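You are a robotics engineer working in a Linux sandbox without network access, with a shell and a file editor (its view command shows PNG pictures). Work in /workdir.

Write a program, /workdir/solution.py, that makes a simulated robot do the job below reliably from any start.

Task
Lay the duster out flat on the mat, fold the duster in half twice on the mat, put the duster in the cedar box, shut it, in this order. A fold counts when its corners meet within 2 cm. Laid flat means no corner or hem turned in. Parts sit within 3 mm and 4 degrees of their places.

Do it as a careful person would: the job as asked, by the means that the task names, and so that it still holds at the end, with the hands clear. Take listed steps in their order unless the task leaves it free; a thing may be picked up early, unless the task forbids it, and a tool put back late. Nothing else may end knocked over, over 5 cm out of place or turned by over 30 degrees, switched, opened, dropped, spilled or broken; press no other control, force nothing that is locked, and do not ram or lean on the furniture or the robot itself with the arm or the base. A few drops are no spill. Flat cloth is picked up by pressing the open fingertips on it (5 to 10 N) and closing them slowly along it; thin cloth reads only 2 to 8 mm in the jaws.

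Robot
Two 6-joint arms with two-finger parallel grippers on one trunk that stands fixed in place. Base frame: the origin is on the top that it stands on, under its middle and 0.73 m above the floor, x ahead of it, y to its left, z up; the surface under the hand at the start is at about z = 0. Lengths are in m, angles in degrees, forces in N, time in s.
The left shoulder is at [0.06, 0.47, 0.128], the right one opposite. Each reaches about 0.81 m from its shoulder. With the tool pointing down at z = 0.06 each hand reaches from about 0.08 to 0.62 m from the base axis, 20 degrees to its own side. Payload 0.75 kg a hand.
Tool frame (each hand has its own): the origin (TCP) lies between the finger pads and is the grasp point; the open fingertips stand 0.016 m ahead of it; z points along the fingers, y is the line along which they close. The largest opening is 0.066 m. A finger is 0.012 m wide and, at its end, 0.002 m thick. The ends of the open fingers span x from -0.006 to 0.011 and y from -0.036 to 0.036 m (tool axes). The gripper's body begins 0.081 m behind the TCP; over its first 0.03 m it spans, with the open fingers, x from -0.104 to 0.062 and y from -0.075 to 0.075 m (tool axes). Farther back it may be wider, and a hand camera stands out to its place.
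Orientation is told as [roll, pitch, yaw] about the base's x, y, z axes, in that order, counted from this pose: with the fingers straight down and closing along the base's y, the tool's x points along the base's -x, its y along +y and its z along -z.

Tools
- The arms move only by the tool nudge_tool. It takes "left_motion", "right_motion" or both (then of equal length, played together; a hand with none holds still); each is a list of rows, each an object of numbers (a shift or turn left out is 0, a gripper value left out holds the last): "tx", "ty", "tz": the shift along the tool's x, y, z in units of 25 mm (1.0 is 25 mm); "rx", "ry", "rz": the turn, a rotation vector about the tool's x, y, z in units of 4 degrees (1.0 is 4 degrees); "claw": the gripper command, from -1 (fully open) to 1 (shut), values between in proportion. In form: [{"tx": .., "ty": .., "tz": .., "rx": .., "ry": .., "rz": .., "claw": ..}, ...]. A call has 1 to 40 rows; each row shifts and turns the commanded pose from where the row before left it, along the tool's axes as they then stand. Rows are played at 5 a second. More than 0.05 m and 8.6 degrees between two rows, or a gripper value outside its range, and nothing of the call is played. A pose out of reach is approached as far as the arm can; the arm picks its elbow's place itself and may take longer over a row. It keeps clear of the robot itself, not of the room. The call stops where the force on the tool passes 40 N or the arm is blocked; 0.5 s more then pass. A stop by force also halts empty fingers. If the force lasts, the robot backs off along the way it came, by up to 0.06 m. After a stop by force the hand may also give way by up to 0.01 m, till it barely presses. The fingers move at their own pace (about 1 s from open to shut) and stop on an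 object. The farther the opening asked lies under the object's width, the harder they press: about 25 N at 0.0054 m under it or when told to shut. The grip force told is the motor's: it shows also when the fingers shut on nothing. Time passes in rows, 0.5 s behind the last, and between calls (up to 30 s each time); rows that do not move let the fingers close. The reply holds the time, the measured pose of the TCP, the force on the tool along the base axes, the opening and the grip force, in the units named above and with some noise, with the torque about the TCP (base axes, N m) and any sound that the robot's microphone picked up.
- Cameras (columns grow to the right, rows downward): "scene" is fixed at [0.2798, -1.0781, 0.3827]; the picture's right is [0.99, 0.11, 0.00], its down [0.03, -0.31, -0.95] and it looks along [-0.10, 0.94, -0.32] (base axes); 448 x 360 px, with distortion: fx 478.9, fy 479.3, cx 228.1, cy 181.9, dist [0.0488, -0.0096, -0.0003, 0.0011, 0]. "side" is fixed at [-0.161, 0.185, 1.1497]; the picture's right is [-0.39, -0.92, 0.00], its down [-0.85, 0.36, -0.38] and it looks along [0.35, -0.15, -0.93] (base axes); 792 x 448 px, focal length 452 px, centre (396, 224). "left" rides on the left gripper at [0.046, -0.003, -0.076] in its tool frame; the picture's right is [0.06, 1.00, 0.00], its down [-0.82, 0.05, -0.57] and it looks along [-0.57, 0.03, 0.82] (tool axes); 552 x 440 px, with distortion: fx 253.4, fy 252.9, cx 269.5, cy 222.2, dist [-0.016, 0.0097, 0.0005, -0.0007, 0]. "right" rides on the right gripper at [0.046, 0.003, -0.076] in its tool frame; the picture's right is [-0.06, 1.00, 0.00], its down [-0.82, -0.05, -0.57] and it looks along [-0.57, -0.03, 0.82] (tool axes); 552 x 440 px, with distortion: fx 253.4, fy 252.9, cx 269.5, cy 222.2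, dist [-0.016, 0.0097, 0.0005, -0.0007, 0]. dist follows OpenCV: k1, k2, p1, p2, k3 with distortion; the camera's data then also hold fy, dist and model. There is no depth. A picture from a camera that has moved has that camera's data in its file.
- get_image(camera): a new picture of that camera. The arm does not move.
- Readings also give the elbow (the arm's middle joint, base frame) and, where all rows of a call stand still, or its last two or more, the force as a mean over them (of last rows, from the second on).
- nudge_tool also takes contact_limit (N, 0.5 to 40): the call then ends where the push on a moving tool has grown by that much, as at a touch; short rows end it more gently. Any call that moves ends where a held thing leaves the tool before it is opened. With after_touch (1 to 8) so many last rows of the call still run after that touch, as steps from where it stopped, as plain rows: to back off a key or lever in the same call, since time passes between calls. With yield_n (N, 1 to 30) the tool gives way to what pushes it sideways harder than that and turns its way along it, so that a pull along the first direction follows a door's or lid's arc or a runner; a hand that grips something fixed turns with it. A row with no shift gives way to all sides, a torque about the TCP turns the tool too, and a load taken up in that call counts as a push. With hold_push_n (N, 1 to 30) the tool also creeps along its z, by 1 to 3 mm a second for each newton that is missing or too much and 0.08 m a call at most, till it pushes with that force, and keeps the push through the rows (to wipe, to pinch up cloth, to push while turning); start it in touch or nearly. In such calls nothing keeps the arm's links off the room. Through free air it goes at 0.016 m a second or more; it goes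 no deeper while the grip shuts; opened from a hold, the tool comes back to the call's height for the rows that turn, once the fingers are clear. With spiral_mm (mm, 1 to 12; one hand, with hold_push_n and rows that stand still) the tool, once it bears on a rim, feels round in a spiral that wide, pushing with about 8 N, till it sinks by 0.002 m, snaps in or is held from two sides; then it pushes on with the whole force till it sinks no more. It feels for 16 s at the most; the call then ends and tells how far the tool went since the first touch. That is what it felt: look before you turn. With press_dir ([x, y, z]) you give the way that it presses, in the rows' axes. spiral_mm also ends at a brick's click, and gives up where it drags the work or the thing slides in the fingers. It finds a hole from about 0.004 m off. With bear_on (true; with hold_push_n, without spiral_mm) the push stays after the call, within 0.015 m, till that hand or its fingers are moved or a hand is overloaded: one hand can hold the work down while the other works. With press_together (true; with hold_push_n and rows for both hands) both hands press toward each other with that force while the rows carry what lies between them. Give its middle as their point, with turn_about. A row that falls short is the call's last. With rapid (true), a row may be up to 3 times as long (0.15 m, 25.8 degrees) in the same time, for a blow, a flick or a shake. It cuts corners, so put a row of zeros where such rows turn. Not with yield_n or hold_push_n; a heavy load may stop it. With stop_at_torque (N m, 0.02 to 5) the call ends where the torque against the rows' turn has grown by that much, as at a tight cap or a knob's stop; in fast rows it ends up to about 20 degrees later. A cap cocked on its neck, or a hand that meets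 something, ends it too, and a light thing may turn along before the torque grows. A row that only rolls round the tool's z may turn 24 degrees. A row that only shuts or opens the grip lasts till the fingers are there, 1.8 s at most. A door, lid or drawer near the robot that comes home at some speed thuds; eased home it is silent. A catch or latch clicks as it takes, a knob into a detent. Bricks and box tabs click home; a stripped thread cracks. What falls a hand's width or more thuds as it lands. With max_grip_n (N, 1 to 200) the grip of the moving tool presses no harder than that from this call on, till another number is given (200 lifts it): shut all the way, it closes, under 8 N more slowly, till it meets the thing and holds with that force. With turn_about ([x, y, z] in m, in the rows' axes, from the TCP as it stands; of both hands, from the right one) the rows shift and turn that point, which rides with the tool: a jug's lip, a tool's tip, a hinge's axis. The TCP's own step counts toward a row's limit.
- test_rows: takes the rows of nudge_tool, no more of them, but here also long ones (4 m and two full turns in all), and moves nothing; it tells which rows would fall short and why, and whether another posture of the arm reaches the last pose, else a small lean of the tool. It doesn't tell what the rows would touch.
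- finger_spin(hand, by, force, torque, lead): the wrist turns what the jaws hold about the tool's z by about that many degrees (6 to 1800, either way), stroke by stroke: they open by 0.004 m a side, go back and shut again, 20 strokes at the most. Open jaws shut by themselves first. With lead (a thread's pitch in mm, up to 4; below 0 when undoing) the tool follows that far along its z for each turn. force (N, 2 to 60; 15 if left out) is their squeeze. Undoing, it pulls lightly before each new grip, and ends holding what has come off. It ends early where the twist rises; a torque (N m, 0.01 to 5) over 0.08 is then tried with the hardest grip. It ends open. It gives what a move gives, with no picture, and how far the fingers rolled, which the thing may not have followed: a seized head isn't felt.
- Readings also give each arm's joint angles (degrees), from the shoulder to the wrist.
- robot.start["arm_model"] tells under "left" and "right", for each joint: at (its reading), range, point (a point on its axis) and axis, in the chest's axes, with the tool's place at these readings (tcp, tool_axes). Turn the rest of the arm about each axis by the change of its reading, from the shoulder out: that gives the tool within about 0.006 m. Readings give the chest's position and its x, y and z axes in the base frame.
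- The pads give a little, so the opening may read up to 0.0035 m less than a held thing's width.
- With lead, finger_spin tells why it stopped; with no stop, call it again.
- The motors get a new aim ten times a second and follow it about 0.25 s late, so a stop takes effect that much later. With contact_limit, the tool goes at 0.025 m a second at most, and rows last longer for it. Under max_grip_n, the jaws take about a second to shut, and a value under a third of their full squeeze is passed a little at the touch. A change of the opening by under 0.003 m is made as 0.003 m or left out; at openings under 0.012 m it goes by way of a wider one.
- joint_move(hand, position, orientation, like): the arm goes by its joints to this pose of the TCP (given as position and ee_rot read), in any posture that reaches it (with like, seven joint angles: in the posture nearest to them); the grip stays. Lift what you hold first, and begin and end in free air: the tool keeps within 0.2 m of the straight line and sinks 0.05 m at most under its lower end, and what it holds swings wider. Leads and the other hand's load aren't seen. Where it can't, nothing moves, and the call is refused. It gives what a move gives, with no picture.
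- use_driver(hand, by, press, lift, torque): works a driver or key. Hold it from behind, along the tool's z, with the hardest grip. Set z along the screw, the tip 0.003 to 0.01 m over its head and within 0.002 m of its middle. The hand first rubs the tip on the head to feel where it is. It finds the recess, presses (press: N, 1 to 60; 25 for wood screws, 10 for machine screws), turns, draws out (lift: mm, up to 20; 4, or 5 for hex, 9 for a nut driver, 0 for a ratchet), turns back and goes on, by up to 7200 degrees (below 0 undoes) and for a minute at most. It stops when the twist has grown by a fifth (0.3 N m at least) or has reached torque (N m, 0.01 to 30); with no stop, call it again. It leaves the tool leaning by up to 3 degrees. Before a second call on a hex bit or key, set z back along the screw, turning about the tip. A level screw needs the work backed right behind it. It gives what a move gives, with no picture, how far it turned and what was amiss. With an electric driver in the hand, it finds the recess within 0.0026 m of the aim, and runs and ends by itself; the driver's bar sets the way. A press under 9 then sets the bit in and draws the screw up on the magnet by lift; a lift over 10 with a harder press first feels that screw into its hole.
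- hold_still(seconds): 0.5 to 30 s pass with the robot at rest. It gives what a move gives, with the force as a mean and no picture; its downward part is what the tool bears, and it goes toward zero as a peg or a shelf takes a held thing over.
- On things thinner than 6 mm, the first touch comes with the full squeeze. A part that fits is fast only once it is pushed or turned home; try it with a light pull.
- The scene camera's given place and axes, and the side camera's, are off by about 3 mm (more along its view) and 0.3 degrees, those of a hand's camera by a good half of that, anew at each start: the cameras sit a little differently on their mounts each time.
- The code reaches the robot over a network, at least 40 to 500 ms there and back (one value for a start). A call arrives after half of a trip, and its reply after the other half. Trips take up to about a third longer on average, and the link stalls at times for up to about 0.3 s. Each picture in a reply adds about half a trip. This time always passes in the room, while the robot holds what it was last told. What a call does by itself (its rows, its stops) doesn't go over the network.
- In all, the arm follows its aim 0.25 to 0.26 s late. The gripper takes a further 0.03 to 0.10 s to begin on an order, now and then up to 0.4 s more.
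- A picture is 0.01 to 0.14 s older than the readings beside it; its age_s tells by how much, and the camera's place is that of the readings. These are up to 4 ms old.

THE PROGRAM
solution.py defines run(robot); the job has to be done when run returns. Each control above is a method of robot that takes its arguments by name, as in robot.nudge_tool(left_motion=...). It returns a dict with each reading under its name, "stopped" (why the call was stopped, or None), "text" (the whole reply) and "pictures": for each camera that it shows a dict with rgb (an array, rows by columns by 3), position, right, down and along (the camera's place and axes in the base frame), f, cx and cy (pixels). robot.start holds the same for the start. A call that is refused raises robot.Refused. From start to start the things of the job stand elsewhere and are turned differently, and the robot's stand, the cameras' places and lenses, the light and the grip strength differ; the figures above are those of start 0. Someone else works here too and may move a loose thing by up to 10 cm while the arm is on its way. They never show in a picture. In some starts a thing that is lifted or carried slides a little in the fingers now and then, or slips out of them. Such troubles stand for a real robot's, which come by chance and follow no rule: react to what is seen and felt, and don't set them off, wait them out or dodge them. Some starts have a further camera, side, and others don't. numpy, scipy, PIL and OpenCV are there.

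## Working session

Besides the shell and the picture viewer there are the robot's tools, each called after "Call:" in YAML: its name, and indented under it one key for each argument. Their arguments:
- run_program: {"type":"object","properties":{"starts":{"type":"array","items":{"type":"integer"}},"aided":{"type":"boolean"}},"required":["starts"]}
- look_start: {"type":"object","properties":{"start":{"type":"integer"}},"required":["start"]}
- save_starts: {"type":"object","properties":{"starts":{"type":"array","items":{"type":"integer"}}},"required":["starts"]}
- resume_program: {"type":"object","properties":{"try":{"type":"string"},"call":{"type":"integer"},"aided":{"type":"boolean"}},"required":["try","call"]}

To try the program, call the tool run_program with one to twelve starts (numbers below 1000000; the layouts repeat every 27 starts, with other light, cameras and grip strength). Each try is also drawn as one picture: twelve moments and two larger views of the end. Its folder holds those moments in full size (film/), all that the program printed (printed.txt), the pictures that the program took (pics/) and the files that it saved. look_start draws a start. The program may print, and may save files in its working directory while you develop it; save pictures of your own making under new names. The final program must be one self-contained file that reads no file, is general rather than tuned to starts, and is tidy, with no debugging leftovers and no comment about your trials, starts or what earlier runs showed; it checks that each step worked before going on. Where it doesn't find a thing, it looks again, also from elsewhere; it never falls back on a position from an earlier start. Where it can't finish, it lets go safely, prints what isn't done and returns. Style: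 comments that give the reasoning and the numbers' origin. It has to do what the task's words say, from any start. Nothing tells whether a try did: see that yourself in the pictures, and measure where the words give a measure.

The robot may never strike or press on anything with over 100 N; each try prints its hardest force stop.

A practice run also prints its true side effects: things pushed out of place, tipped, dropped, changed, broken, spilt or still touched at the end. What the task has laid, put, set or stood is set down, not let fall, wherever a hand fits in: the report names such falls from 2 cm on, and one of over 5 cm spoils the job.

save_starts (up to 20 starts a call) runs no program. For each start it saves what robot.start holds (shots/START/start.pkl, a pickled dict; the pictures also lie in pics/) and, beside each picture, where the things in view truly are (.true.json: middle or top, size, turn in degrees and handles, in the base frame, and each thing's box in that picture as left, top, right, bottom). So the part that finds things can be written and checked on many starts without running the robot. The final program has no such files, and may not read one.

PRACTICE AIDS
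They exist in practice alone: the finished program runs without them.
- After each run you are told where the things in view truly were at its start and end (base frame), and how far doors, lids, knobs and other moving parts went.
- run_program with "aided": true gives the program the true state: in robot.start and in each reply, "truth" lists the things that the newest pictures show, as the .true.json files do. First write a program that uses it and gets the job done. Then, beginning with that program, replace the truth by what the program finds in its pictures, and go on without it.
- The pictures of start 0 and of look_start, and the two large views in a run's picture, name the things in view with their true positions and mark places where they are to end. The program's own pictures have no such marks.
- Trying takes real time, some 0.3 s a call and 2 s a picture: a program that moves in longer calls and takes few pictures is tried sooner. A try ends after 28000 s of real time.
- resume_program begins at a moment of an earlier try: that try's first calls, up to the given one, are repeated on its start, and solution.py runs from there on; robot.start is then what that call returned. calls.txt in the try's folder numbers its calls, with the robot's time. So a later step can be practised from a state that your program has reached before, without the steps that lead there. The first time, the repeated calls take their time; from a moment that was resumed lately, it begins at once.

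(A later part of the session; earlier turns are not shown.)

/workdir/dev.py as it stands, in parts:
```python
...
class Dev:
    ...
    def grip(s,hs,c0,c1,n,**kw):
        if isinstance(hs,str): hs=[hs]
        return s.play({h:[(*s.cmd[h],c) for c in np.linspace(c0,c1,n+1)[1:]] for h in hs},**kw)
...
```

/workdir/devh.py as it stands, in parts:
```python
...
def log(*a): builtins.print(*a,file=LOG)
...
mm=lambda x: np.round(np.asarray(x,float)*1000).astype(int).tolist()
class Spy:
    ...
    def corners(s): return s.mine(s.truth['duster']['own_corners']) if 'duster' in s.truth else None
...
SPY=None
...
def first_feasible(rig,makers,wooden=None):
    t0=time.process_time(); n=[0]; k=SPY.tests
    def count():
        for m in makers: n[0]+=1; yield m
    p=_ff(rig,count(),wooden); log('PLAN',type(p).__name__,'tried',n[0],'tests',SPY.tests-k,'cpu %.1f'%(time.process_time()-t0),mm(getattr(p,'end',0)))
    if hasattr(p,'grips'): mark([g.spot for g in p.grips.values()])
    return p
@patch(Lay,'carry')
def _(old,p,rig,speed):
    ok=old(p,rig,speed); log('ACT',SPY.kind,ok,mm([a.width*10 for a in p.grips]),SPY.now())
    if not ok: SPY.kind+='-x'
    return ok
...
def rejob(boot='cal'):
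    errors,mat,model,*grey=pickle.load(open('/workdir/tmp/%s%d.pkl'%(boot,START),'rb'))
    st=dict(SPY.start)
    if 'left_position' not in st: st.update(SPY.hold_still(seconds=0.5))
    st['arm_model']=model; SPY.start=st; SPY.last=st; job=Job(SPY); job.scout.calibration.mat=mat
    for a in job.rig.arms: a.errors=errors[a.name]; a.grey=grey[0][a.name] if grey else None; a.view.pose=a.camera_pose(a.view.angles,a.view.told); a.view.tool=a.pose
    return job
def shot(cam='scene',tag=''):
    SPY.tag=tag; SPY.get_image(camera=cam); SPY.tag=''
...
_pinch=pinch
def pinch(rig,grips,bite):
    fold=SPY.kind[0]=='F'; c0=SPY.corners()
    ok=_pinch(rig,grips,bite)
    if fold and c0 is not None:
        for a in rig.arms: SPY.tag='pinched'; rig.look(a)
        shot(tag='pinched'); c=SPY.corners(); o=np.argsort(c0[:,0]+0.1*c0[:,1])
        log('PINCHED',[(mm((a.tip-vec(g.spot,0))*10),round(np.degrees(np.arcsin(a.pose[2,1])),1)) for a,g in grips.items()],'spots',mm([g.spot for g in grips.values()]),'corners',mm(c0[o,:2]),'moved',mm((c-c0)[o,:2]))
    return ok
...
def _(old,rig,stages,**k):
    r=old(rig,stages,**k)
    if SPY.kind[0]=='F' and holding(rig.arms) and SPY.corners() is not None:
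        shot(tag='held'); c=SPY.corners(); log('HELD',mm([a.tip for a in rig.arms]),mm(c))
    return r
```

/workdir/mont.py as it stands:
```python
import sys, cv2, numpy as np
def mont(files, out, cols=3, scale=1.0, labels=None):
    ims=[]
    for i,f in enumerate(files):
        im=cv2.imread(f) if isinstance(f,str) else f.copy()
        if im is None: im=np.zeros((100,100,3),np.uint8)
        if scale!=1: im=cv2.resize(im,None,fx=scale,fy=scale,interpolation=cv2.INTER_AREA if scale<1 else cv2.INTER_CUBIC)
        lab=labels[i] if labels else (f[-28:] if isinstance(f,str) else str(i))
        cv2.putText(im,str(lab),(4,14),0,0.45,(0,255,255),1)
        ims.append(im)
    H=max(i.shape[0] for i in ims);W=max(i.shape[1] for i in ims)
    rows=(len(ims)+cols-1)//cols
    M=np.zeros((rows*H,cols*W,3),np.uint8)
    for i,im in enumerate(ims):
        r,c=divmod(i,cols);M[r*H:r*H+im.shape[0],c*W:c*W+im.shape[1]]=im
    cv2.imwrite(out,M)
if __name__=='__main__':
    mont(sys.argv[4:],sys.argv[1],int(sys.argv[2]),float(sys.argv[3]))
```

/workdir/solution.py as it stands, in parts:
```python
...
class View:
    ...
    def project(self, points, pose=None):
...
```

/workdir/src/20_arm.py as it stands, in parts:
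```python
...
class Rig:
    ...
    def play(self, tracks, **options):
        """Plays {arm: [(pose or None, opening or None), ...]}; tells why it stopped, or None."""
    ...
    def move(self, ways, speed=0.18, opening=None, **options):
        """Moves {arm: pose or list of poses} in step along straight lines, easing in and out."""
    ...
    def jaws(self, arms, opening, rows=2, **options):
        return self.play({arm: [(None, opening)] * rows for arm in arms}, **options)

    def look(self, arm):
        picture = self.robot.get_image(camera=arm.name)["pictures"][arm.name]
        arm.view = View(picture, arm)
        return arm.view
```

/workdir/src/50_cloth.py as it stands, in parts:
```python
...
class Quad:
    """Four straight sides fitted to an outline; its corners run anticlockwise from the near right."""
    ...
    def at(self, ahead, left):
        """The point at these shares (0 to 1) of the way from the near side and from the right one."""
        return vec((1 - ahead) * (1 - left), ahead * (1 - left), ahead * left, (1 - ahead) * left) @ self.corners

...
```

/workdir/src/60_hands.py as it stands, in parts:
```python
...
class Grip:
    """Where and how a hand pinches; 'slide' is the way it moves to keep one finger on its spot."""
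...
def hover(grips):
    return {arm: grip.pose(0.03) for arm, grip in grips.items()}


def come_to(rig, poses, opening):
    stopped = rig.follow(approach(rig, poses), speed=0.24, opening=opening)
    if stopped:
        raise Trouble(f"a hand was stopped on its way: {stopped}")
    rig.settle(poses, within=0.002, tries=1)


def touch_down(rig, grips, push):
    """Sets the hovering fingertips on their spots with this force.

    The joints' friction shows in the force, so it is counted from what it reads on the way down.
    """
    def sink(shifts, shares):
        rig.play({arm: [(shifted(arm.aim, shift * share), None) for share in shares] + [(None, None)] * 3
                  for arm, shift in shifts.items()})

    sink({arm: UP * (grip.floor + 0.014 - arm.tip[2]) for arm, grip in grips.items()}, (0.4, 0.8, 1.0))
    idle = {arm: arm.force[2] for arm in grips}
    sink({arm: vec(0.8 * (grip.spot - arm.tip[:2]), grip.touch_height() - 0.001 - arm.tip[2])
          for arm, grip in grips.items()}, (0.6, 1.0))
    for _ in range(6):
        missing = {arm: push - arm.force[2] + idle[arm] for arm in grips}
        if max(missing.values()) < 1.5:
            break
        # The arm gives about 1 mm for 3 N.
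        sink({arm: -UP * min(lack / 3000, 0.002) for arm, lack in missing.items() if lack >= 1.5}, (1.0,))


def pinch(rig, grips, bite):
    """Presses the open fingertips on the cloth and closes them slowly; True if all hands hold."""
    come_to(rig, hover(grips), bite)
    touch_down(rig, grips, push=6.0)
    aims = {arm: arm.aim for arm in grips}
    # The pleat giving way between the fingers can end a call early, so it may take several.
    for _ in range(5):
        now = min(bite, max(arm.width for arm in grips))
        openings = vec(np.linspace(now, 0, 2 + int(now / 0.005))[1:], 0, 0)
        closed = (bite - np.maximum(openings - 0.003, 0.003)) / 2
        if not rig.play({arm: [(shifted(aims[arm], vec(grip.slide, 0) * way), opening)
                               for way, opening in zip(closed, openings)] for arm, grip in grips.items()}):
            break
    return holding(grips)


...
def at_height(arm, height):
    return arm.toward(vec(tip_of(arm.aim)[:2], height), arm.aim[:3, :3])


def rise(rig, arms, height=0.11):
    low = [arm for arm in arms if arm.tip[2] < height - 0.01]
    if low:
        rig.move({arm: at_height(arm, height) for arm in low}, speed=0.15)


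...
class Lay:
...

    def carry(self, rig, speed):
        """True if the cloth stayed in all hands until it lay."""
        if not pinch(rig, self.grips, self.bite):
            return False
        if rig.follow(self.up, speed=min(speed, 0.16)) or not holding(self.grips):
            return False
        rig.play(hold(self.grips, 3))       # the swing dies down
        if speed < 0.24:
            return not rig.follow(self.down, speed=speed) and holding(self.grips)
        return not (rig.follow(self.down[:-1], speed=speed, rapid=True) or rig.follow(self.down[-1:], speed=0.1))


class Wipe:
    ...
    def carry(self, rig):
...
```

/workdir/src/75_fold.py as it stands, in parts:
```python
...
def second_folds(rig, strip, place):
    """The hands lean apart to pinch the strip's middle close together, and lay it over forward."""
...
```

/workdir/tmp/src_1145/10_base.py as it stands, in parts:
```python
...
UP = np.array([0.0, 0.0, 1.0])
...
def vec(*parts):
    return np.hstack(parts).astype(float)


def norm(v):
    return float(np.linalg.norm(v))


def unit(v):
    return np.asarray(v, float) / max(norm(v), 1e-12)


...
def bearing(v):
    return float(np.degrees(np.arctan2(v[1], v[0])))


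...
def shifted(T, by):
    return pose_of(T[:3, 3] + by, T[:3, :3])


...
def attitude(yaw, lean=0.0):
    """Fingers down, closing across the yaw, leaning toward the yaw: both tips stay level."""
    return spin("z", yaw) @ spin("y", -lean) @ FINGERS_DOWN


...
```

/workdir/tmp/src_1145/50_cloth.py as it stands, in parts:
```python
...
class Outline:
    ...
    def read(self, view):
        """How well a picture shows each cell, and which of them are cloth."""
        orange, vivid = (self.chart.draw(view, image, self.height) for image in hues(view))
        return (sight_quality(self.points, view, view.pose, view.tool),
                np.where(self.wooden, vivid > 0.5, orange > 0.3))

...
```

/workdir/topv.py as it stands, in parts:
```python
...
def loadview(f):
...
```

```bash
cd /workdir && cat src/30_view.py src/80_lid.py; cat sheet.py outv.py topv.py off.py build.py; ls runs | tail -30
```

```text
# ---------------------------------------------------------------- pictures

def sample(image, pixels):
    """The image's values at an array of (column, row) places; NaN outside of it."""
    flat = pixels.reshape(-1, 2).astype(np.float32)
    count = len(flat)
    flat = np.vstack([flat, np.zeros((-count % 1000, 2), np.float32)]).reshape(-1, 1000, 2)
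    values = cv2.remap(image, flat, None, cv2.INTER_LINEAR, borderValue=(np.nan,) * 3)
    return values.reshape(-1, *image.shape[2:])[:count].reshape(pixels.shape[:-1] + image.shape[2:])


def disc(radius):
    return cv2.getStructuringElement(cv2.MORPH_ELLIPSE, (2 * radius + 1,) * 2)


def grow(mask, radius):
    return cv2.dilate(mask.astype(np.uint8), disc(radius)) > 0


def shrink(mask, radius):
    return ~grow(~mask, radius)


def blur(image, sigma):
    return cv2.GaussianBlur(image.astype(np.float32), (0, 0), sigma)


class View:
    """A picture with its camera's true pose."""

    def __init__(self, picture, arm=None):
        self.rgb = blur(picture["rgb"], 0.7)
        self.focal = vec(picture["f"], picture.get("fy", picture["f"]))
        self.middle = vec(picture["cx"], picture["cy"])
        self.distortion = vec(picture.get("dist", np.zeros(5)))
        left, _, right = np.linalg.svd(np.array([picture[k] for k in ("right", "down", "along")]).T)
        self.told = self.pose = pose_of(picture["position"], left @ right)
        self.arm = arm
        if arm is not None:
            self.angles, self.tool = arm.angles, arm.pose
            self.pose = arm.camera_pose(self.angles, self.told)

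    def project(self, points, pose=None):
        pose = self.pose if pose is None else pose
        q = (points - pose[:3, 3]) @ pose[:3, :3]
        x, y = (q[..., i] / np.maximum(q[..., 2], 1e-3) for i in (0, 1))
        r2 = np.minimum(x * x + y * y, 3.0)     # the lens model holds within the picture only
        k1, k2, p1, p2, k3 = self.distortion
        k = 1 + r2 * (k1 + r2 * (k2 + r2 * k3))
        bent = np.stack([x * k + 2 * p1 * x * y + p2 * (r2 + 2 * x * x),
                         y * k + 2 * p2 * x * y + p1 * (r2 + 2 * y * y)], -1)
        pixels = np.clip(bent * self.focal + self.middle, -1e4, 1e4)
        return np.where(q[..., 2:] > 1e-3, pixels, -1e4)

    def rays(self, pixels):
        """Directions in the camera's own axes."""
        K = np.array([[self.focal[0], 0, self.middle[0]], [0, self.focal[1], self.middle[1]], [0, 0, 1]])
        flat = cv2.undistortPoints(np.asarray(pixels, float).reshape(-1, 1, 2), K, self.distortion)
        return np.c_[flat.reshape(-1, 2), np.ones(len(flat))]

    def on_level(self, pixels, height=0.0):
        return hit_level(self.pose, self.rays(pixels), height)


def hit_level(pose, rays, height=0.0):
    """Where a camera's rays meet the level at this height."""
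    rays = rays @ pose[:3, :3].T
    return pose[:3, 3] + rays * ((height - pose[2, 3]) / np.minimum(rays[:, 2:], -1e-3))


class Chart:
    """A square map of the bench seen from above: rows run along x and columns along y."""

    def __init__(self, middle, size, cell):
        self.cell = cell
        self.origin = np.asarray(middle[:2], float) - size / 2
        steps = np.arange(round(size / cell) + 1) * cell
        self.places = self.origin + np.stack(np.meshgrid(steps, steps, indexing="ij"), -1)

    def draw(self, view, image, height=0.0, pose=None):
        points = np.dstack([self.places, np.full(self.places.shape[:2], height)])
        return sample(image.astype(np.float32), view.project(points, pose))

    def at(self, layer, places):
        return sample(layer.astype(np.float32), ((places - self.origin) / self.cell)[..., ::-1])
# ---------------------------------------------------------------- the lid

class Shut:
    """A plan: the left hand takes the lid by its knob and sets it into the box's mouth."""

    def __init__(self, arm, lid, height, box, hand_yaw):
        self.arm = arm
        self.lid = pose_of(vec(lid[0], height), spin("z", lid[1]))
        self.seat = pose_of(vec(box[0], LID_ON_BOX), spin("z", lid[1] + wrap(box[1] - lid[1], 90)))
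        self.grasp = tip_pose(vec(lid[0], height + 0.003), attitude(hand_yaw))

    def way(self, held):
        """The hand's poses for a lid that lies at 'held' in its axes; the lid's plug clears the rim."""
        return [pose_of(vec(lid[:2, 3], height), lid[:3, :3]) @ inverse(held)
                for lid, height in ((self.lid, 0.1), (self.seat, 0.1), (self.seat, LID_ON_BOX))]

    def before(self):
        return {self.arm: shifted(self.grasp, 0.035 * UP)}

    def stages(self, rig):
        return approach(rig, self.before()) + [{self.arm: pose}
                                               for pose in [self.grasp] + self.way(inverse(self.grasp) @ self.lid)]

    def holds_knob(self):
        return abs(self.arm.width - KNOB_WIDTH) < 0.004

    def take(self, rig):
        """Where the lid then lies in the hand's axes; None if the knob was not there."""
        arm = self.arm
        come_to(rig, self.before(), 0.05)
        # The hand's camera sees the knob to the last, in case the lid has been moved meanwhile.
        knob = knob_in(rig.look(arm), self.lid[:2, 3], self.lid[2, 3])
        if knob is None or norm(knob - self.lid[:2, 3]) > 0.004:
            return None
        rig.sink_toward(arm, self.grasp, (0.015, 0.005, 0.0))
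        rig.jaws([arm], 0.0, rows=6)
        if not self.holds_knob():
            return None
        held = inverse(arm.pose) @ self.lid
        held[1, 3] = 0.0                    # the jaws centre the knob between them
        return held

    def carry(self, rig):
        arm, held = self.arm, self.take(rig)
        if held is not None:
            *high, seat = self.way(held)
            if not rig.move({arm: high}, speed=0.11) and self.holds_knob():
                rig.sink_toward(arm, seat, (0.022, 0.016, 0.012, 0.009))
            self.set_down(rig)
        rig.jaws([arm], 0.05, rows=4)
        rise(rig, [arm], 0.13)

    def set_down(self, rig):
        """Sinks in steps of 2.5 mm until the lid is borne by what is under it."""
        arm, idle = self.arm, None
        while self.holds_knob() and tip_of(arm.aim)[2] > LID_ON_BOARD - 0.005:
            rig.play({arm: [(shifted(arm.aim, -0.0025 * UP), None)] + [(None, None)] * 3})
            idle = arm.force[2] if idle is None else min(idle, arm.force[2])
            if arm.force[2] > idle + 4.5:
                break
# sheet.py RUN cols size start... : one row (or more) per start
from outv import *
run,cols,size=sys.argv[1],int(sys.argv[2]),float(sys.argv[3]); ims=[];labs=[]
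ds=sorted(glob.glob('runs/%s_start*'%run),key=lambda d:int(d.split('start')[-1]))
for d in ds:
    if sys.argv[4:] and d.split('start')[-1] not in sys.argv[4:]: continue
    r=[outim(f,size,1590//cols) for f in sorted(glob.glob(d+'/out*.pkl'))]
    ims+=[x[0] for x in r]; labs+=[x[1] for x in r]
    while len(ims)%cols: ims.append(ims[-1]*0); labs.append('')
mont(ims,'tmp/a.png',cols,1,labs)
from topv import *
def outim(f,size=0.46,px_=256):
    o=pickle.load(open(f,'rb')); run=f.rsplit('/',1)[0]; mid=(o['rim'].min(0)+o['rim'].max(0))/2; cell=size/px_; h=o['height']
    ch=Chart(mid,size,cell); P=np.dstack([ch.places,np.full(ch.places.shape[:2],h)]); Q=np.zeros(P.shape[:2]); im=np.zeros(P.shape,np.uint8)
    for n in o['looks']:
        v=loadview('%s/look%03d.pkl'%(run,n)); q=sight_quality(P,v,v.pose,v.tool); b=q>Q; Q[b]=q[b]; im[b]=np.nan_to_num(ch.draw(v,v.raw,h))[b][:,::-1]
    px=lambda p: tuple(int(x) for x in np.round((np.asarray(p)[:2]-ch.origin)/cell)[::-1])
    for p in o['rim'][::4]:
        x,y=px(p)
        if 0<=x<im.shape[1] and 0<=y<im.shape[0]: im[y,x]=(255,255,255)
    if o['truth'] is not None:
        for i,c in enumerate(o['truth']): cv2.circle(im,px(c),3,(255,0,0),1); cv2.putText(im,str(i),(px(c)[0]+4,px(c)[1]),0,0.4,(255,0,0),1)
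    for p in o.get('marks',[]): cv2.drawMarker(im,px(p),(0,0,0),cv2.MARKER_CROSS,8,1)
    return im,'%s/%d %s %.2f'%(run.split('start')[-1],int(f[-7:-4]),o['tag'],o['open']),o,px
if __name__=='__main__':
    cols=int(sys.argv[1]); r=[outim(f,float(sys.argv[2]),1590//cols) for f in sys.argv[3:]]; mont([x[0] for x in r],'tmp/a.png',cols,1,[x[1] for x in r])
from off import *
from mont import mont
def loadview(f):
    d=pickle.load(open(f,'rb')); pic=dict(d['pic'])
    if pic['rgb'].ndim<3: pic['rgb']=cv2.imdecode(pic['rgb'],cv2.IMREAD_COLOR)
    run=f.rsplit('/',1)[0]; s=int(run.split('start')[-1])
    st=dict(d['read']); st['arm_model']=d.get('model') or START(s)['arm_model']
    for k in('chest position','chest axes'):
        if k not in st: st[k]=START(s)[k]
    arm=None
    if d['cam'] in('left','right'):
        arm=Arm(d['cam'],st)
        if d['errors']: arm.errors=d['errors'][d['cam']]
        if d.get('grey'): arm.grey=d['grey'][d['cam']]
    v=View(pic,arm); v.raw=pic['rgb']; v.d=d
    return v
_c={}
def START(s):
    if s not in _c: _c[s]=pickle.load(open('shots/%d/start.pkl'%(s if s<40 else s%27),'rb'))
    return _c[s]
def mine(d,P):
    m=d['mat']; return (np.asarray(P,float)-[0.158,-0.131,0])@(spin('z',wrap(bearing(m[:3,0]),90))).T+m[:3,3]
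if __name__=='__main__':
    mont([loadview(f).raw[...,::-1].copy() for f in sys.argv[3:]],'tmp/a.png',int(sys.argv[1]),float(sys.argv[2]),[f.split('start')[-1][:-4] for f in sys.argv[3:]])
# offline access to the library
import build, pickle, glob, sys, time, warnings, json
exec(build.lib(),globals())
np.set_printoptions(precision=4,suppress=True,linewidth=180)
class FakeRobot:
    def __init__(s,start): s.start=start
import sys,glob
def lib(upto='99'): return '\n\n'.join(open(f).read() for f in sorted(glob.glob('/workdir/src/[0-9]*.py')) if f.split('/')[-1][:2]<=upto)
if __name__=='__main__':
    s=lib(sys.argv[1] if len(sys.argv)>1 else '99')
    for f in sys.argv[2:]: s+='\n\n'+open(f).read()
    open('/workdir/solution.py','w').write(s); compile(s,'solution.py','exec')
036_start0
037_start0
038_start0
039_start0
040_start0
041_start0
042_start1
042_start2
042_start3
042_start4
042_start5
042_start6
043_start0
044_start0
045_start0
046_start0
047_start0
048_start0
049_start12
049_start13
049_start14
049_start15
049_start16
049_start17
049_start18
049_start19
049_start20
049_start21
049_start22
049_start23
```

View /workdir/start0/pics/000_side.png

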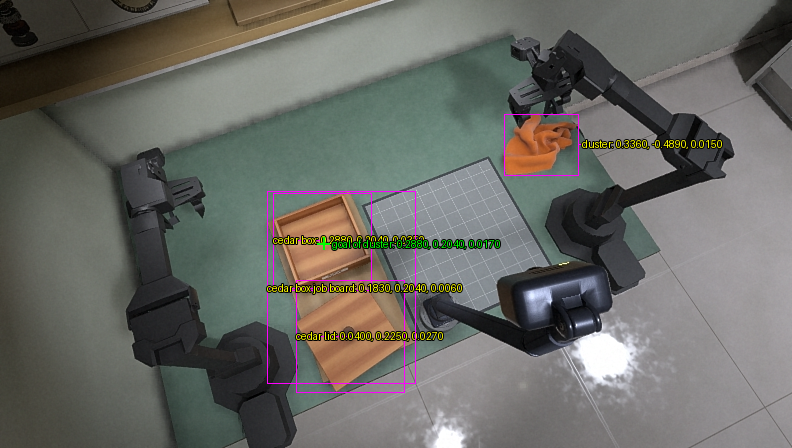

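```bash
cd /workdir && cp -r src tmp/src_1240 && ls runs/028_start0 | head -20; grep -n "QUAD\|ACT\|STEP\|PINCHED" runs/049_start19/log.txt | tail -12; sed -n 232,240p runs/049_start19/calls.txt | cut -c1-200
cat > exp.py <<'EOF'
def xpinch(rig,grips,bite,push):
    come_to(rig, hover(grips), bite)
    touch_down(rig, grips, push=push)
    aims = {arm: arm.aim for arm in grips}
    for _ in range(5):
        now = min(bite, max(arm.width for arm in grips))
        openings = vec(np.linspace(now, 0, 2 + int(now / 0.005))[1:], 0, 0)
        closed = (bite - np.maximum(openings - 0.003, 0.003)) / 2
        if not rig.play({arm: [(shifted(aims[arm], vec(grip.slide, 0) * way), opening)
                               for way, opening in zip(closed, openings)] for arm, grip in grips.items()}):
            break
    w=[a.width for a in grips]
    shot(tag='pinched')
    openings=np.linspace(0.008,bite,7); closed=(bite-openings)/2
    rig.play({arm: [(shifted(aims[arm], vec(grip.slide, 0) * way+0.001*UP), opening) for way, opening in zip(closed, openings)] for arm, grip in grips.items()})
    rig.move({a:at_height(a,0.05) for a in grips})
    return w
def main():
    job=rejob(); rig=job.rig; job.last_seen=job.place
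    q=Quad(job.look(0.17,0.005)); arm=rig.right
    along=unit(q.at(0.5,1)-q.at(0.5,0)); b=bearing(along)
    for share,inset,yaw,lean,bite,push,slide in [(0.5,0.03,0,42,0.048,6,0),(0.75,0.03,0,42,0.048,12,0),(0.3,0.03,0,42,0.048,20,0),
            (0.5,0.03,0,0,0.048,12,0),(0.75,0.03,0,0,0.064,20,0),(0.3,0.008,-90,0,0.044,6,1),(0.5,0.008,-90,0,0.044,6,0),(0.75,0.008,-90,0,0.044,10,1)]:
        g=Grip(q.at(share,0)+inset*along,attitude(b+yaw,lean),along*slide)
        log('TRIAL',(share,inset,yaw,lean,bite,push,slide),xpinch(rig,{arm:g},bite,push),mm(SPY.corners()))
    Quad(job.look(0.17,0.005))
EOF
python3 build.py 99 devh.py exp.py
```

```text
calls.txt
film
film.png
log.txt
look001.pkl
look002.pkl
look003.pkl
look004.pkl
look005.pkl
look006.pkl
look007.pkl
look008.pkl
look009.pkl
look010.pkl
pics
printed.txt
solution.py
255:ACT slide t320 #185
264:QUAD 9 slide t330 #194 open 1.02 mid [193, -156] sides [274, 269, 272, 270] diag [388, 380] blunt [4, 3, 5, 1] stray 6 true sides [274, 268, 272, 270] diag [384, 383] open 0.99 top 0.01
279:ACT slide t341 #202
289:QUAD 10 slide t350 #211 open 1.03 mid [189, -156] sides [273, 270, 269, 272] diag [389, 379] blunt [4, 4, 4, 2] stray 6 true sides [272, 272, 272, 271] diag [384, 384] open 0.99 top 0.01
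290:STEP F1 t350 #211
307:PINCHED [([13, -15, 21], 0.3), ([-1, 10, 8], -0.2)] spots [[212, -45], [168, -268]] corners [[26, -265], [75, 2], [293, -314], [342, -48]] moved [[21, -5], [22, 0], [-18, 1], [-13, 3]]
318:ACT F1 True [20, 24] t383 #227
328:QUAD 11 F1 t394 #236 open 0.52 mid [200, -113] sides [272, 142, 278, 126] diag [310, 302] blunt [2, 3, 2, 3] stray 7 true sides [9, 273, 7, 272] diag [271, 274] open 0.49 top 0.017
329:STEP F2 t394 #236
350:PINCHED [([137, -22, 102], 0.4), ([20, 17, 88], -0.4)] spots [[199, -74], [198, -150]] corners [[62, -171], [63, -178], [334, -171], [336, -180]] moved [[6, 31], [17, 20], [-6, -1], [-18, -4]]
361:ACT F2 True [32, 20] t422 #254
369:QUAD 12 F2 t429 #260 open 0.31 mid [235, -92] sides [154, 147, 160, 194] diag [206, 253] blunt [21, 5, 8, 41] stray 31 true sides [71, 17, 112, 70] diag [87, 105] open 0.29 top 0.04
232 390.8 s nudge_tool
233 391.0 s get_image
234 391.7 s test_rows
235 393.8 s nudge_tool
236 394.0 s get_image
237 394.6 s test_rows
238 397.8 s nudge_tool
239 399.1 s nudge_tool
240 401.0 s nudge_tool
```

Call:
resume_program:
  try: "049_start19"
  call: 236
  aided: true

```text
start 19: the program ran to its end; ended at 573 s after 94 calls; force stops 0; side effects: none; picture: runs/050_start19/film.png
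truly, at the start (base frame, m): duster middle [0.322, -0.495, 0.016], its own corners [[0.39, -0.594, 0.019], [0.312, -0.576, 0.017], [0.273, -0.39, 0.001], [0.407, -0.506, 0.023]], 32% lying open; mat top [0.158, -0.131, 0.0], turned 90.0 degrees; duster box top [0.288, 0.204, 0.017], turned -180.0 degrees; cedar lid middle [0.04, 0.24, 0.027], turned 86.0 degrees; cedar box middle [0.288, 0.204, 0.035], turned -90.0 degrees; cedar box job board middle [0.183, 0.204, 0.006], turned -90.0 degrees
truly, at the end (base frame, m): duster middle [0.208, -0.12, 0.005], its own corners [[0.32, -0.174, 0.017], [0.33, -0.195, 0.011], [0.086, -0.196, 0.001], [0.073, -0.17, 0.001]], 48% lying open; mat top [0.158, -0.131, 0.0], turned 90.0 degrees; duster box top [0.288, 0.204, 0.017], turned -180.0 degrees; cedar lid middle [0.04, 0.24, 0.027], turned 86.0 degrees; cedar box middle [0.288, 0.204, 0.035], turned -90.0 degrees; cedar box job board middle [0.183, 0.204, 0.006], turned -90.0 degrees
```

```bash
cd /workdir; grep -n "QUAD\|TRIAL\|CRASH" runs/050_start19/log.txt; sed -n 5,32p runs/050_start19/log.txt | cut -c1-200; grep -n -A45 "^def main" runs/028_start0/solution.py | tail -60; ls runs/050_start19
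```

```text
5:QUAD 1 start t399 #5 open 0.51 mid [199, -112] sides [272, 141, 279, 126] diag [311, 301] blunt [3, 3, 2, 4] stray 7 true sides [9, 273, 7, 272] diag [271, 274] open 0.49 top 0.017
17:TRIAL (0.5, 0.03, 0, 42, 0.048, 6, 0) [0.0024] [[336, -172, 1], [336, -179, 2], [95, -211, 2], [81, -194, 1]]
30:TRIAL (0.75, 0.03, 0, 42, 0.048, 12, 0) [0.008] [[339, -168, 1], [340, -174, 2], [99, -210, 2], [86, -192, 1]]
46:TRIAL (0.3, 0.03, 0, 42, 0.048, 20, 0) [0.0044] [[341, -163, 1], [343, -168, 2], [102, -209, 1], [81, -189, 1]]
58:TRIAL (0.5, 0.03, 0, 0, 0.048, 12, 0) [0.0028] [[340, -163, 1], [338, -168, 1], [95, -214, 1], [70, -190, 1]]
72:TRIAL (0.75, 0.03, 0, 0, 0.064, 20, 0) [0.0096] [[331, -169, 1], [344, -169, 1], [92, -214, 1], [68, -190, 1]]
83:TRIAL (0.3, 0.008, -90, 0, 0.044, 6, 1) [0.004] [[316, -185, 1], [328, -186, 1], [85, -210, 1], [67, -184, 1]]
95:TRIAL (0.5, 0.008, -90, 0, 0.044, 6, 0) [0.0048] [[313, -193, 1], [326, -194, 1], [80, -200, 1], [66, -176, 1]]
107:TRIAL (0.75, 0.008, -90, 0, 0.044, 10, 1) [0.0024] [[314, -173, 17], [324, -194, 11], [80, -196, 1], [67, -170, 1]]
110:QUAD 2 start t572 #94 open 0.49 mid [203, -117] sides [264, 114, 281, 141] diag [307, 293] blunt [10, 2, 3, 5] stray 23 true sides [23, 244, 29, 247] diag [235, 258] open 0.48 top 0.023
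QUAD 1 start t399 #5 open 0.51 mid [199, -112] sides [272, 141, 279, 126] diag [311, 301] blunt [3, 3, 2, 4] stray 7 true sides [9, 273, 7, 272] diag [271, 274] open 0.49 top 0.017
 #6 t404.0 l 19 [0.2754, 0.2659, 0.2128] [0.4, -1.8, -50.1] F [-0.2, -0.9, -5.3] w 0.048 0.1   
 #6 t404.0 r 19 [0.2014, -0.1543, 0.046] [0.4, -42.2, 86.6] F [0.8, 0.8, 3.7] w 0.048 0.1   
 #7 t405.1 r 2 [0.2014, -0.1592, 0.0402] [0.8, -41.1, 85.1] F [1.8, 0.8, 4.5] w 0.048 0.0   
 #8 t407.0 r 6 [0.1986, -0.1603, 0.0228] [1.1, -40.8, 85.1] F [-0.34, 0.59, 2.81] w 0.048 0.0   
 #9 t408.7 r 5 [0.1998, -0.1594, 0.0185] [1.1, -41.2, 85.1] F [-1.32, -0.1, 7.17] w 0.048 0.1   
 #10 t410.2 r 4 [0.1999, -0.1594, 0.0184] [1.2, -41.2, 85.1] F [-2.28, -1.77, 8.55] w 0.048 0.1   
 #11 t414.5 r 12 [0.201, -0.1592, 0.0185] [1.8, -41.1, 84.4] F [-1.06, -1.15, 5.71] w 0.0044 0.6  STOP stopped in row 9 (right hand): the held thing left the tool; the commanded pose is now the measur
 #12 t415.8 r 3 [0.201, -0.1601, 0.0184] [1.2, -40.9, 85.4] F [0.48, 1.49, 2.79] w 0.0024 32.9   
 #13 look 4 scene pinched
 #14 t418.9 r 7 [0.2016, -0.1614, 0.0186] [1.0, -40.8, 85.2] F [0.68, 2.02, 3.09] w 0.0472 0.0   
 #15 t420.2 r 3 [0.2003, -0.1672, 0.0557] [1.1, -39.7, 84.7] F [-1.5, 0.8, -6.8] w 0.0476 0.0   
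TRIAL (0.5, 0.03, 0, 42, 0.048, 6, 0) [0.0024] [[336, -172, 1], [336, -179, 2], [95, -211, 2], [81, -194, 1]]
 #16 t421.9 l 5 [0.2759, 0.2653, 0.2146] [0.3, -2.1, -50.0] F [-1.8, 0.7, 0.6] w 0.048 0.1   
 #16 t421.9 r 5 [0.2697, -0.1576, 0.0431] [-0.2, -41.6, 86.9] F [2.5, 0.2, 4.4] w 0.0476 0.0   
 #17 t423.1 r 2 [0.2687, -0.1611, 0.0397] [1.2, -40.9, 85.1] F [2.8, 1.4, 0.5] w 0.0476 0.0   
 #18 t424.9 r 6 [0.2672, -0.1625, 0.0258] [1.3, -40.7, 85.1] F [-0.44, -0.13, 4.14] w 0.0476 0.1   
 #19 t426.7 r 5 [0.2678, -0.1602, 0.018] [1.2, -41.1, 85.5] F [-5.47, -4.92, 10.01] w 0.0472 0.1   
 #20 t428.1 r 4 [0.2685, -0.1597, 0.0179] [1.2, -41.4, 85.4] F [-4.29, -4.62, 10.73] w 0.0472 0.1   
 #21 t429.6 r 4 [0.2688, -0.1592, 0.0178] [1.1, -41.5, 85.5] F [-5.35, -4.97, 12.51] w 0.0472 0.1   
 #22 t431.1 r 4 [0.2697, -0.1581, 0.0179] [1.0, -41.8, 85.4] F [-5.49, -5.83, 14.92] w 0.0476 0.1   
 #23 t436.0 r 12 [0.2717, -0.1566, 0.0177] [1.6, -41.9, 84.3] F [-1.75, -2.2, 10.92] w 0.008 18.1   
 #24 look 5 scene pinched
 #25 t438.4 r 7 [0.2713, -0.1567, 0.0176] [1.1, -41.9, 85.2] F [-0.23, -0.01, 9.4] w 0.0472 0.1   
 #26 t439.8 r 3 [0.2658, -0.1634, 0.0542] [2.7, -40.0, 83.9] F [2.4, 0.7, -6.2] w 0.048 0.1   
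TRIAL (0.75, 0.03, 0, 42, 0.048, 12, 0) [0.008] [[339, -168, 1], [340, -174, 2], [99, -210, 2], [86, -192, 1]]
 #27 t441.8 l 6 [0.2759, 0.2653, 0.2145] [0.2, -2.0, -50.0] F [0.3, 0.5, -0.3] w 0.048 0.0   
 #27 t441.8 r 6 [0.1475, -0.1555, 0.044] [-0.4, -42.0, 87.0] F [1.0, 1.3, 2.1] w 0.048 0.0   
calls.txt
film
film.png
log.txt
look001.pkl
look002.pkl
look003.pkl
look004.pkl
look005.pkl
look006.pkl
look007.pkl
look008.pkl
look009.pkl
look010.pkl
look011.pkl
look012.pkl
out001.pkl
out002.pkl
pics
printed.txt
solution.py
```

```bash
cd /workdir && cat > scv.py <<'EOF'
# scv.py cols scale half files... : crops of scene pictures round the duster
from topv import *
cols,scale,half=int(sys.argv[1]),float(sys.argv[2]),int(sys.argv[3]); ims=[];labs=[]
for f in sys.argv[4:]:
    v=loadview(f)
    if v.d['cam']!='scene': continue
    t=v.d['truth'].get('duster'); c=v.project(vec(t['centre'] if t else (0.21,-0.14,0.03))).astype(int)
    im=np.pad(v.raw[...,::-1],((200,200),(200,200),(0,0))); c=c+200
    ims.append(cv2.resize(im[c[1]-half:c[1]+half*2//3,c[0]-half:c[0]+half],None,fx=scale,fy=scale,interpolation=cv2.INTER_CUBIC)); labs.append(f.split('start')[-1][:-4]+v.d['tag'])
mont(ims,'tmp/a.png',cols,1,labs)
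EOF
python3 scv.py 4 2.4 80 runs/050_start19/look*.pkl; grep -n -B2 -A50 "second\|def main" runs/028_start0/solution.py | tail -70; grep -v "^ #" runs/028_start0/log.txt | tail
```

```text
299-    """The image's values at an array of (column, row) places; NaN outside of it."""
300-    flat = pixels.reshape(-1, 2).astype(np.float32)
301-    count = len(flat)
302-    flat = np.vstack([flat, np.zeros((-count % 1000, 2), np.float32)]).reshape(-1, 1000, 2)
303-    values = cv2.remap(image, flat, None, cv2.INTER_LINEAR, borderValue=(np.nan,) * 3)
304-    return values.reshape(-1, *image.shape[2:])[:count].reshape(pixels.shape[:-1] + image.shape[2:])
305-
306-
307-def disc(radius):
308-    return cv2.getStructuringElement(cv2.MORPH_ELLIPSE, (2 * radius + 1,) * 2)
309-
310-
311-def grow(mask, radius):
312-    return cv2.dilate(mask.astype(np.uint8), disc(radius)) > 0
313-
314-
--
601-    errors,mat,model=pickle.load(open('/workdir/tmp/boot%d.pkl'%START,'rb'))
602-    st=dict(robot.start)
603:    if 'left_position' not in st: st.update(robot.hold_still(seconds=0.5))
604-    st['arm_model']=model
605-    spy=Spy(robot); spy.start=st; spy.last=st; rig=Rig(spy); cal=Calibration(rig); cal.mat=mat; spy.rig=rig; spy.cal=cal
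606-    for a in rig.arms: a.errors=errors[a.name]
607-    return spy,rig,cal
608-def roll_of(arm): return np.degrees(np.arcsin(arm.pose[2,1]))
609-def tip_at(arm,xy,z,R): return tip_pose(vec(xy[:2],z),R)
610-def pinch(rig,spots,w=0.06,push=7,n=10,hover=0.025,grip=None,depth=None,high=0.07,wait=3):
611-    """spots {arm:(xy,R)}"""
612-    T=lambda a,z: tip_pose(vec(spots[a][0][:2],z),spots[a][1])
613-    rig.move({a:[tilted(a,vec(spots[a][0][:2],max(high,0.6*a.tip[2])),spots[a][1]),T(a,hover)] for a in spots},opening=w); rig.settle({a:T(a,hover) for a in spots},tries=1,within=0.002)
614-    rig.move({a:shifted(a.aim,-UP*(a.tip[2]+(depth or 0.002))) for a in spots},speed=0.04)
615-    pre={a:(a.tip-vec(spots[a][0][:2],0),roll_of(a),a.force[2]) for a in spots}
616-    kw=dict(max_grip_n=grip) if grip else {}
617-    if depth is None: kw['hold_push_n']=push
618-    st=rig.play({a:[(None,w)]*wait+[(None,x) for x in np.linspace(w,0,n+1)[1:]]+[(None,0)]*2 for a in spots},**kw)
619-    for _ in range(3):
620-        if st: st=rig.play({a:[(None,x) for x in np.linspace(a.width,0,2+int(a.width/w*n))[1:]]+[(None,0)]*2 for a in spots},**kw)
621-    for a in spots: log('PINCH',a.name,'w',w,'push',push,'depth',depth,'touch',np.round(pre[a][0]*1000,1),round(pre[a][1],2),'Fz',pre[a][2],'shut',np.round((a.tip-vec(spots[a][0][:2],0))*1000,1),round(roll_of(a),2),'Fz',a.force[2],'width',a.width)
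622-def lift(rig,arms,h=0.04):
623-    rig.move({a:tilted(a,tip_of(a.aim)+UP*h,a.aim[:3,:3]) for a in arms},speed=0.06); log('LIFT width',[a.width for a in arms]); return all(a.width>0.0008 for a in arms)
624-def shot(spy,cam='scene',tag=''):
625-    spy.tag=tag; spy.get_image(camera=cam); spy.tag=''
626-def spread(rig,arms,w=0.05,push=4,n=6):
627-    rig.move({a:shifted(a.aim,-UP*(a.tip[2]-0.001)) for a in arms},speed=0.04)
628-    rig.play({a:[(None,0)]*2+[(None,x) for x in np.linspace(0.006,w,n)]+[(None,w)]*2 for a in arms},hold_push_n=push)
629-    log('SPREAD',[(np.round(a.tip*1000,1),a.force[2]) for a in arms])
630-def park(spy,rig):
631-    L,R=rig.arms
632-    rig.move({a:tilted(a,tip_of(a.aim)+UP*0.06*(a.tip[2]<0.1),a.aim[:3,:3]) for a in rig.arms})
633-    rig.move({L:TP(0.25,0.2,0.2,-60,0),R:TP(0.28,-0.17,0.25,0,-20)},opening=0.066); rig.look(R)
634-def tilted(arm,point,R):
635-    """lean outward till reachable"""
636-    out=unit((point-arm.shoulder)[:2])
637-    for lean in range(0,61,5):
638-        T=tip_pose(point,rotation(-vec(across(out),0)*np.radians(lean))@R)
639-        if arm.reaches(T): return T
640-    raise Trouble('no reach %s'%point)
641-def path(rig,ways,speed=0.1,**kw):
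642-    return rig.move({a:[w[a] for w in ways] for a in ways[0]},speed=speed,**kw)
643-def stretch(rig,spots,by=0.025,push=4,w=0.0,n=8):
644-    """spots {arm:(xy,R,dir)}"""
645-    T=lambda a,z: tip_pose(vec(spots[a][0][:2],z),spots[a][1])
646-    rig.move({a:[tilted(a,vec(spots[a][0][:2],max(0.07,0.6*a.tip[2])),spots[a][1]),T(a,0.025)] for a in spots},opening=w); rig.settle({a:T(a,0.025) for a in spots},tries=1,within=0.002)
647-    rig.move({a:shifted(a.aim,-UP*(a.tip[2]+0.0)) for a in spots},speed=0.04)
648-    t0={a:a.tip for a in spots}
649-    rig.play({a:[(None,None)]*2+[(shifted(a.aim,vec(spots[a][2],0)*by*(i+1)/n),None) for i in range(n)] for a in spots},hold_push_n=push)
650-    for a in spots: log('STRETCH',a.name,np.round(t0[a]*1000,1),np.round((a.tip-t0[a])*1000,1),a.force)
651-    rig.move({a:tilted(a,tip_of(a.aim)+UP*0.06,a.aim[:3,:3]) for a in spots})
652-def overview(spy,rig):
653-    L,R=rig.arms
PRESS [([1.5, 0.8, 2.8], 4.8, -0.1), ([2.0, -0.2, 2.2], 4.2, -0.4)]
PRESS [([1.5, 0.8, 2.7], 5.7, -0.1), ([2.1, -0.1, 2.1], 4.6, -0.5)]
CLOSE [([228.0, -22.3, 2.6], 9.15, 0.0026, 0.1), ([225.4, -249.2, 1.0], 7.17, 0.0023, -0.2)]
GAPS 0-1 [2.0, 5.0, 9.0] 3-2 [7.0, 9.0, 0.0] 0-3 [270.0, 7.0, 9.0] 1-2 [275.0, 11.0, 0.0] top 0.018
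PRESS [([1.4, -1.4, 9.5], 2.7, -0.0), ([-0.3, 1.4, 7.5], 0.3, 0.3)]
PRESS [([1.3, -1.6, 9.5], 4.3, -0.1), ([0.1, 2.1, 6.8], 3.3, 0.1)]
PRESS [([1.3, -1.6, 9.4], 4.8, -0.1), ([0.5, 2.7, 6.8], 5.8, -0.0)]
CLOSE [([220.0, -77.9, 9.7], 7.43, 0.0042, 0.1), ([224.6, -162.7, 6.7], 11.91, 0.0039, -0.2)]
GAPS 0-1 [10.0, 13.0, -1.0] 3-2 [-4.0, 2.0, 1.0] 0-3 [14.0, -2.0, -1.0] 1-2 [0.0, -13.0, 1.0] top 0.025
```

View /workdir/tmp/a.png

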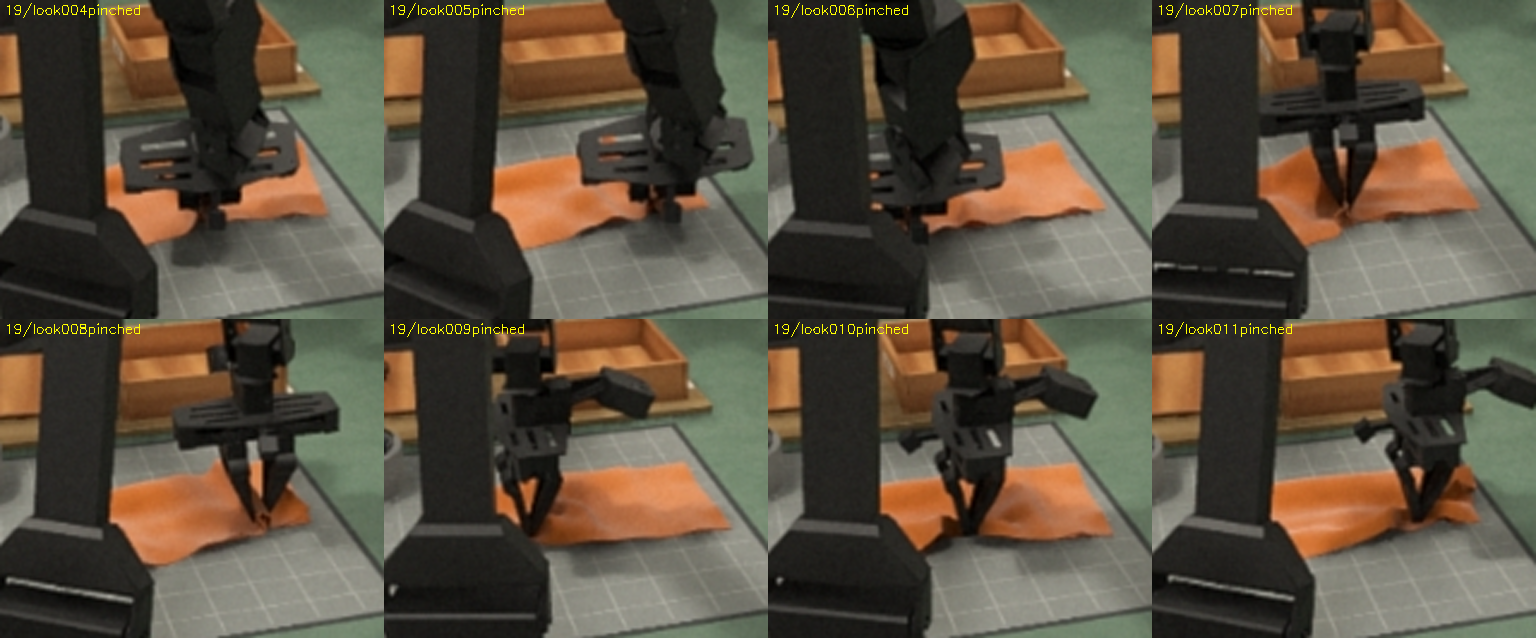

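```bash
cd /workdir && python3 - <<'EOF'
import re
s=open('src/60_hands.py').read()
s=s.replace('def pinch(rig, grips, bite):','def pinch(rig, grips, bite, push):').replace('touch_down(rig, grips, push=6.0)','touch_down(rig, grips, push)')
s=s.replace('def carry(self, rig, speed):','def carry(self, rig, speed, push=6.0):').replace('pinch(rig, self.grips, self.bite):','pinch(rig, self.grips, self.bite, push):')
open('src/60_hands.py','w').write(s)
s=open('devh.py').read()
s=s.replace('def pinch(rig,grips,bite):','def pinch(rig,grips,bite,push):').replace('_pinch(rig,grips,bite)','_pinch(rig,grips,bite,push)')
s=s.replace('''def _(old,p,rig,speed):
    ok=old(p,rig,speed)''','''def _(old,p,rig,*a):
    ok=old(p,rig,*a)''')
s=s.replace("log('HELD',mm([a.tip for a in rig.arms]),mm(c))","log('HELD',mm([a.tip for a in rig.arms]),[a.width for a in rig.arms],mm(c))")
s+='''
def gaps():
    c=SPY.corners(); return mm([norm(c[i]-c[j]) for i,j in ((0,1),(1,2),(2,3),(3,0),(0,2),(1,3))])
'''
open('devh.py','w').write(s)
EOF
cat > exp.py <<'EOF'
PUSH=12
def main():
    job=rejob(); rig=job.rig; job.last_seen=job.place
    q=Quad(job.look(0.17,0.005)); SPY.kind='F2'
    plan=first_feasible(rig,second_folds(rig,q,job.place),job.scout.wooden)
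    plan.carry(rig,0.12,PUSH); rig.jaws(rig.arms,0.03,rows=4); rise(rig,rig.arms)
    Quad(job.look(0.17,0.005)); log('GAPS',gaps())
EOF
python3 build.py 99 devh.py exp.py
```

```text
(no output)
```

Call:
resume_program:
  try: "049_start19"
  call: 236
  aided: true

```text
start 19: the program ran to its end; ended at 441 s after 32 calls; force stops 0; side effects: none; picture: runs/051_start19/film.png
truly, at the start (base frame, m): duster middle [0.322, -0.495, 0.016], its own corners [[0.39, -0.594, 0.019], [0.312, -0.576, 0.017], [0.273, -0.39, 0.001], [0.407, -0.506, 0.023]], 32% lying open; mat top [0.158, -0.131, 0.0], turned 90.0 degrees; duster box top [0.288, 0.204, 0.017], turned -180.0 degrees; cedar lid middle [0.04, 0.24, 0.027], turned 86.0 degrees; cedar box middle [0.288, 0.204, 0.035], turned -90.0 degrees; cedar box job board middle [0.183, 0.204, 0.006], turned -90.0 degrees
truly, at the end (base frame, m): duster middle [0.241, -0.1, 0.008], its own corners [[0.161, -0.15, 0.001], [0.192, -0.17, 0.003], [0.185, -0.183, 0.001], [0.142, -0.057, 0.001]], 33% lying open; mat top [0.158, -0.131, 0.0], turned 90.0 degrees; duster box top [0.288, 0.204, 0.017], turned -180.0 degrees; cedar lid middle [0.04, 0.24, 0.027], turned 86.0 degrees; cedar box middle [0.288, 0.204, 0.035], turned -90.0 degrees; cedar box job board middle [0.183, 0.204, 0.006], turned -90.0 degrees
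```

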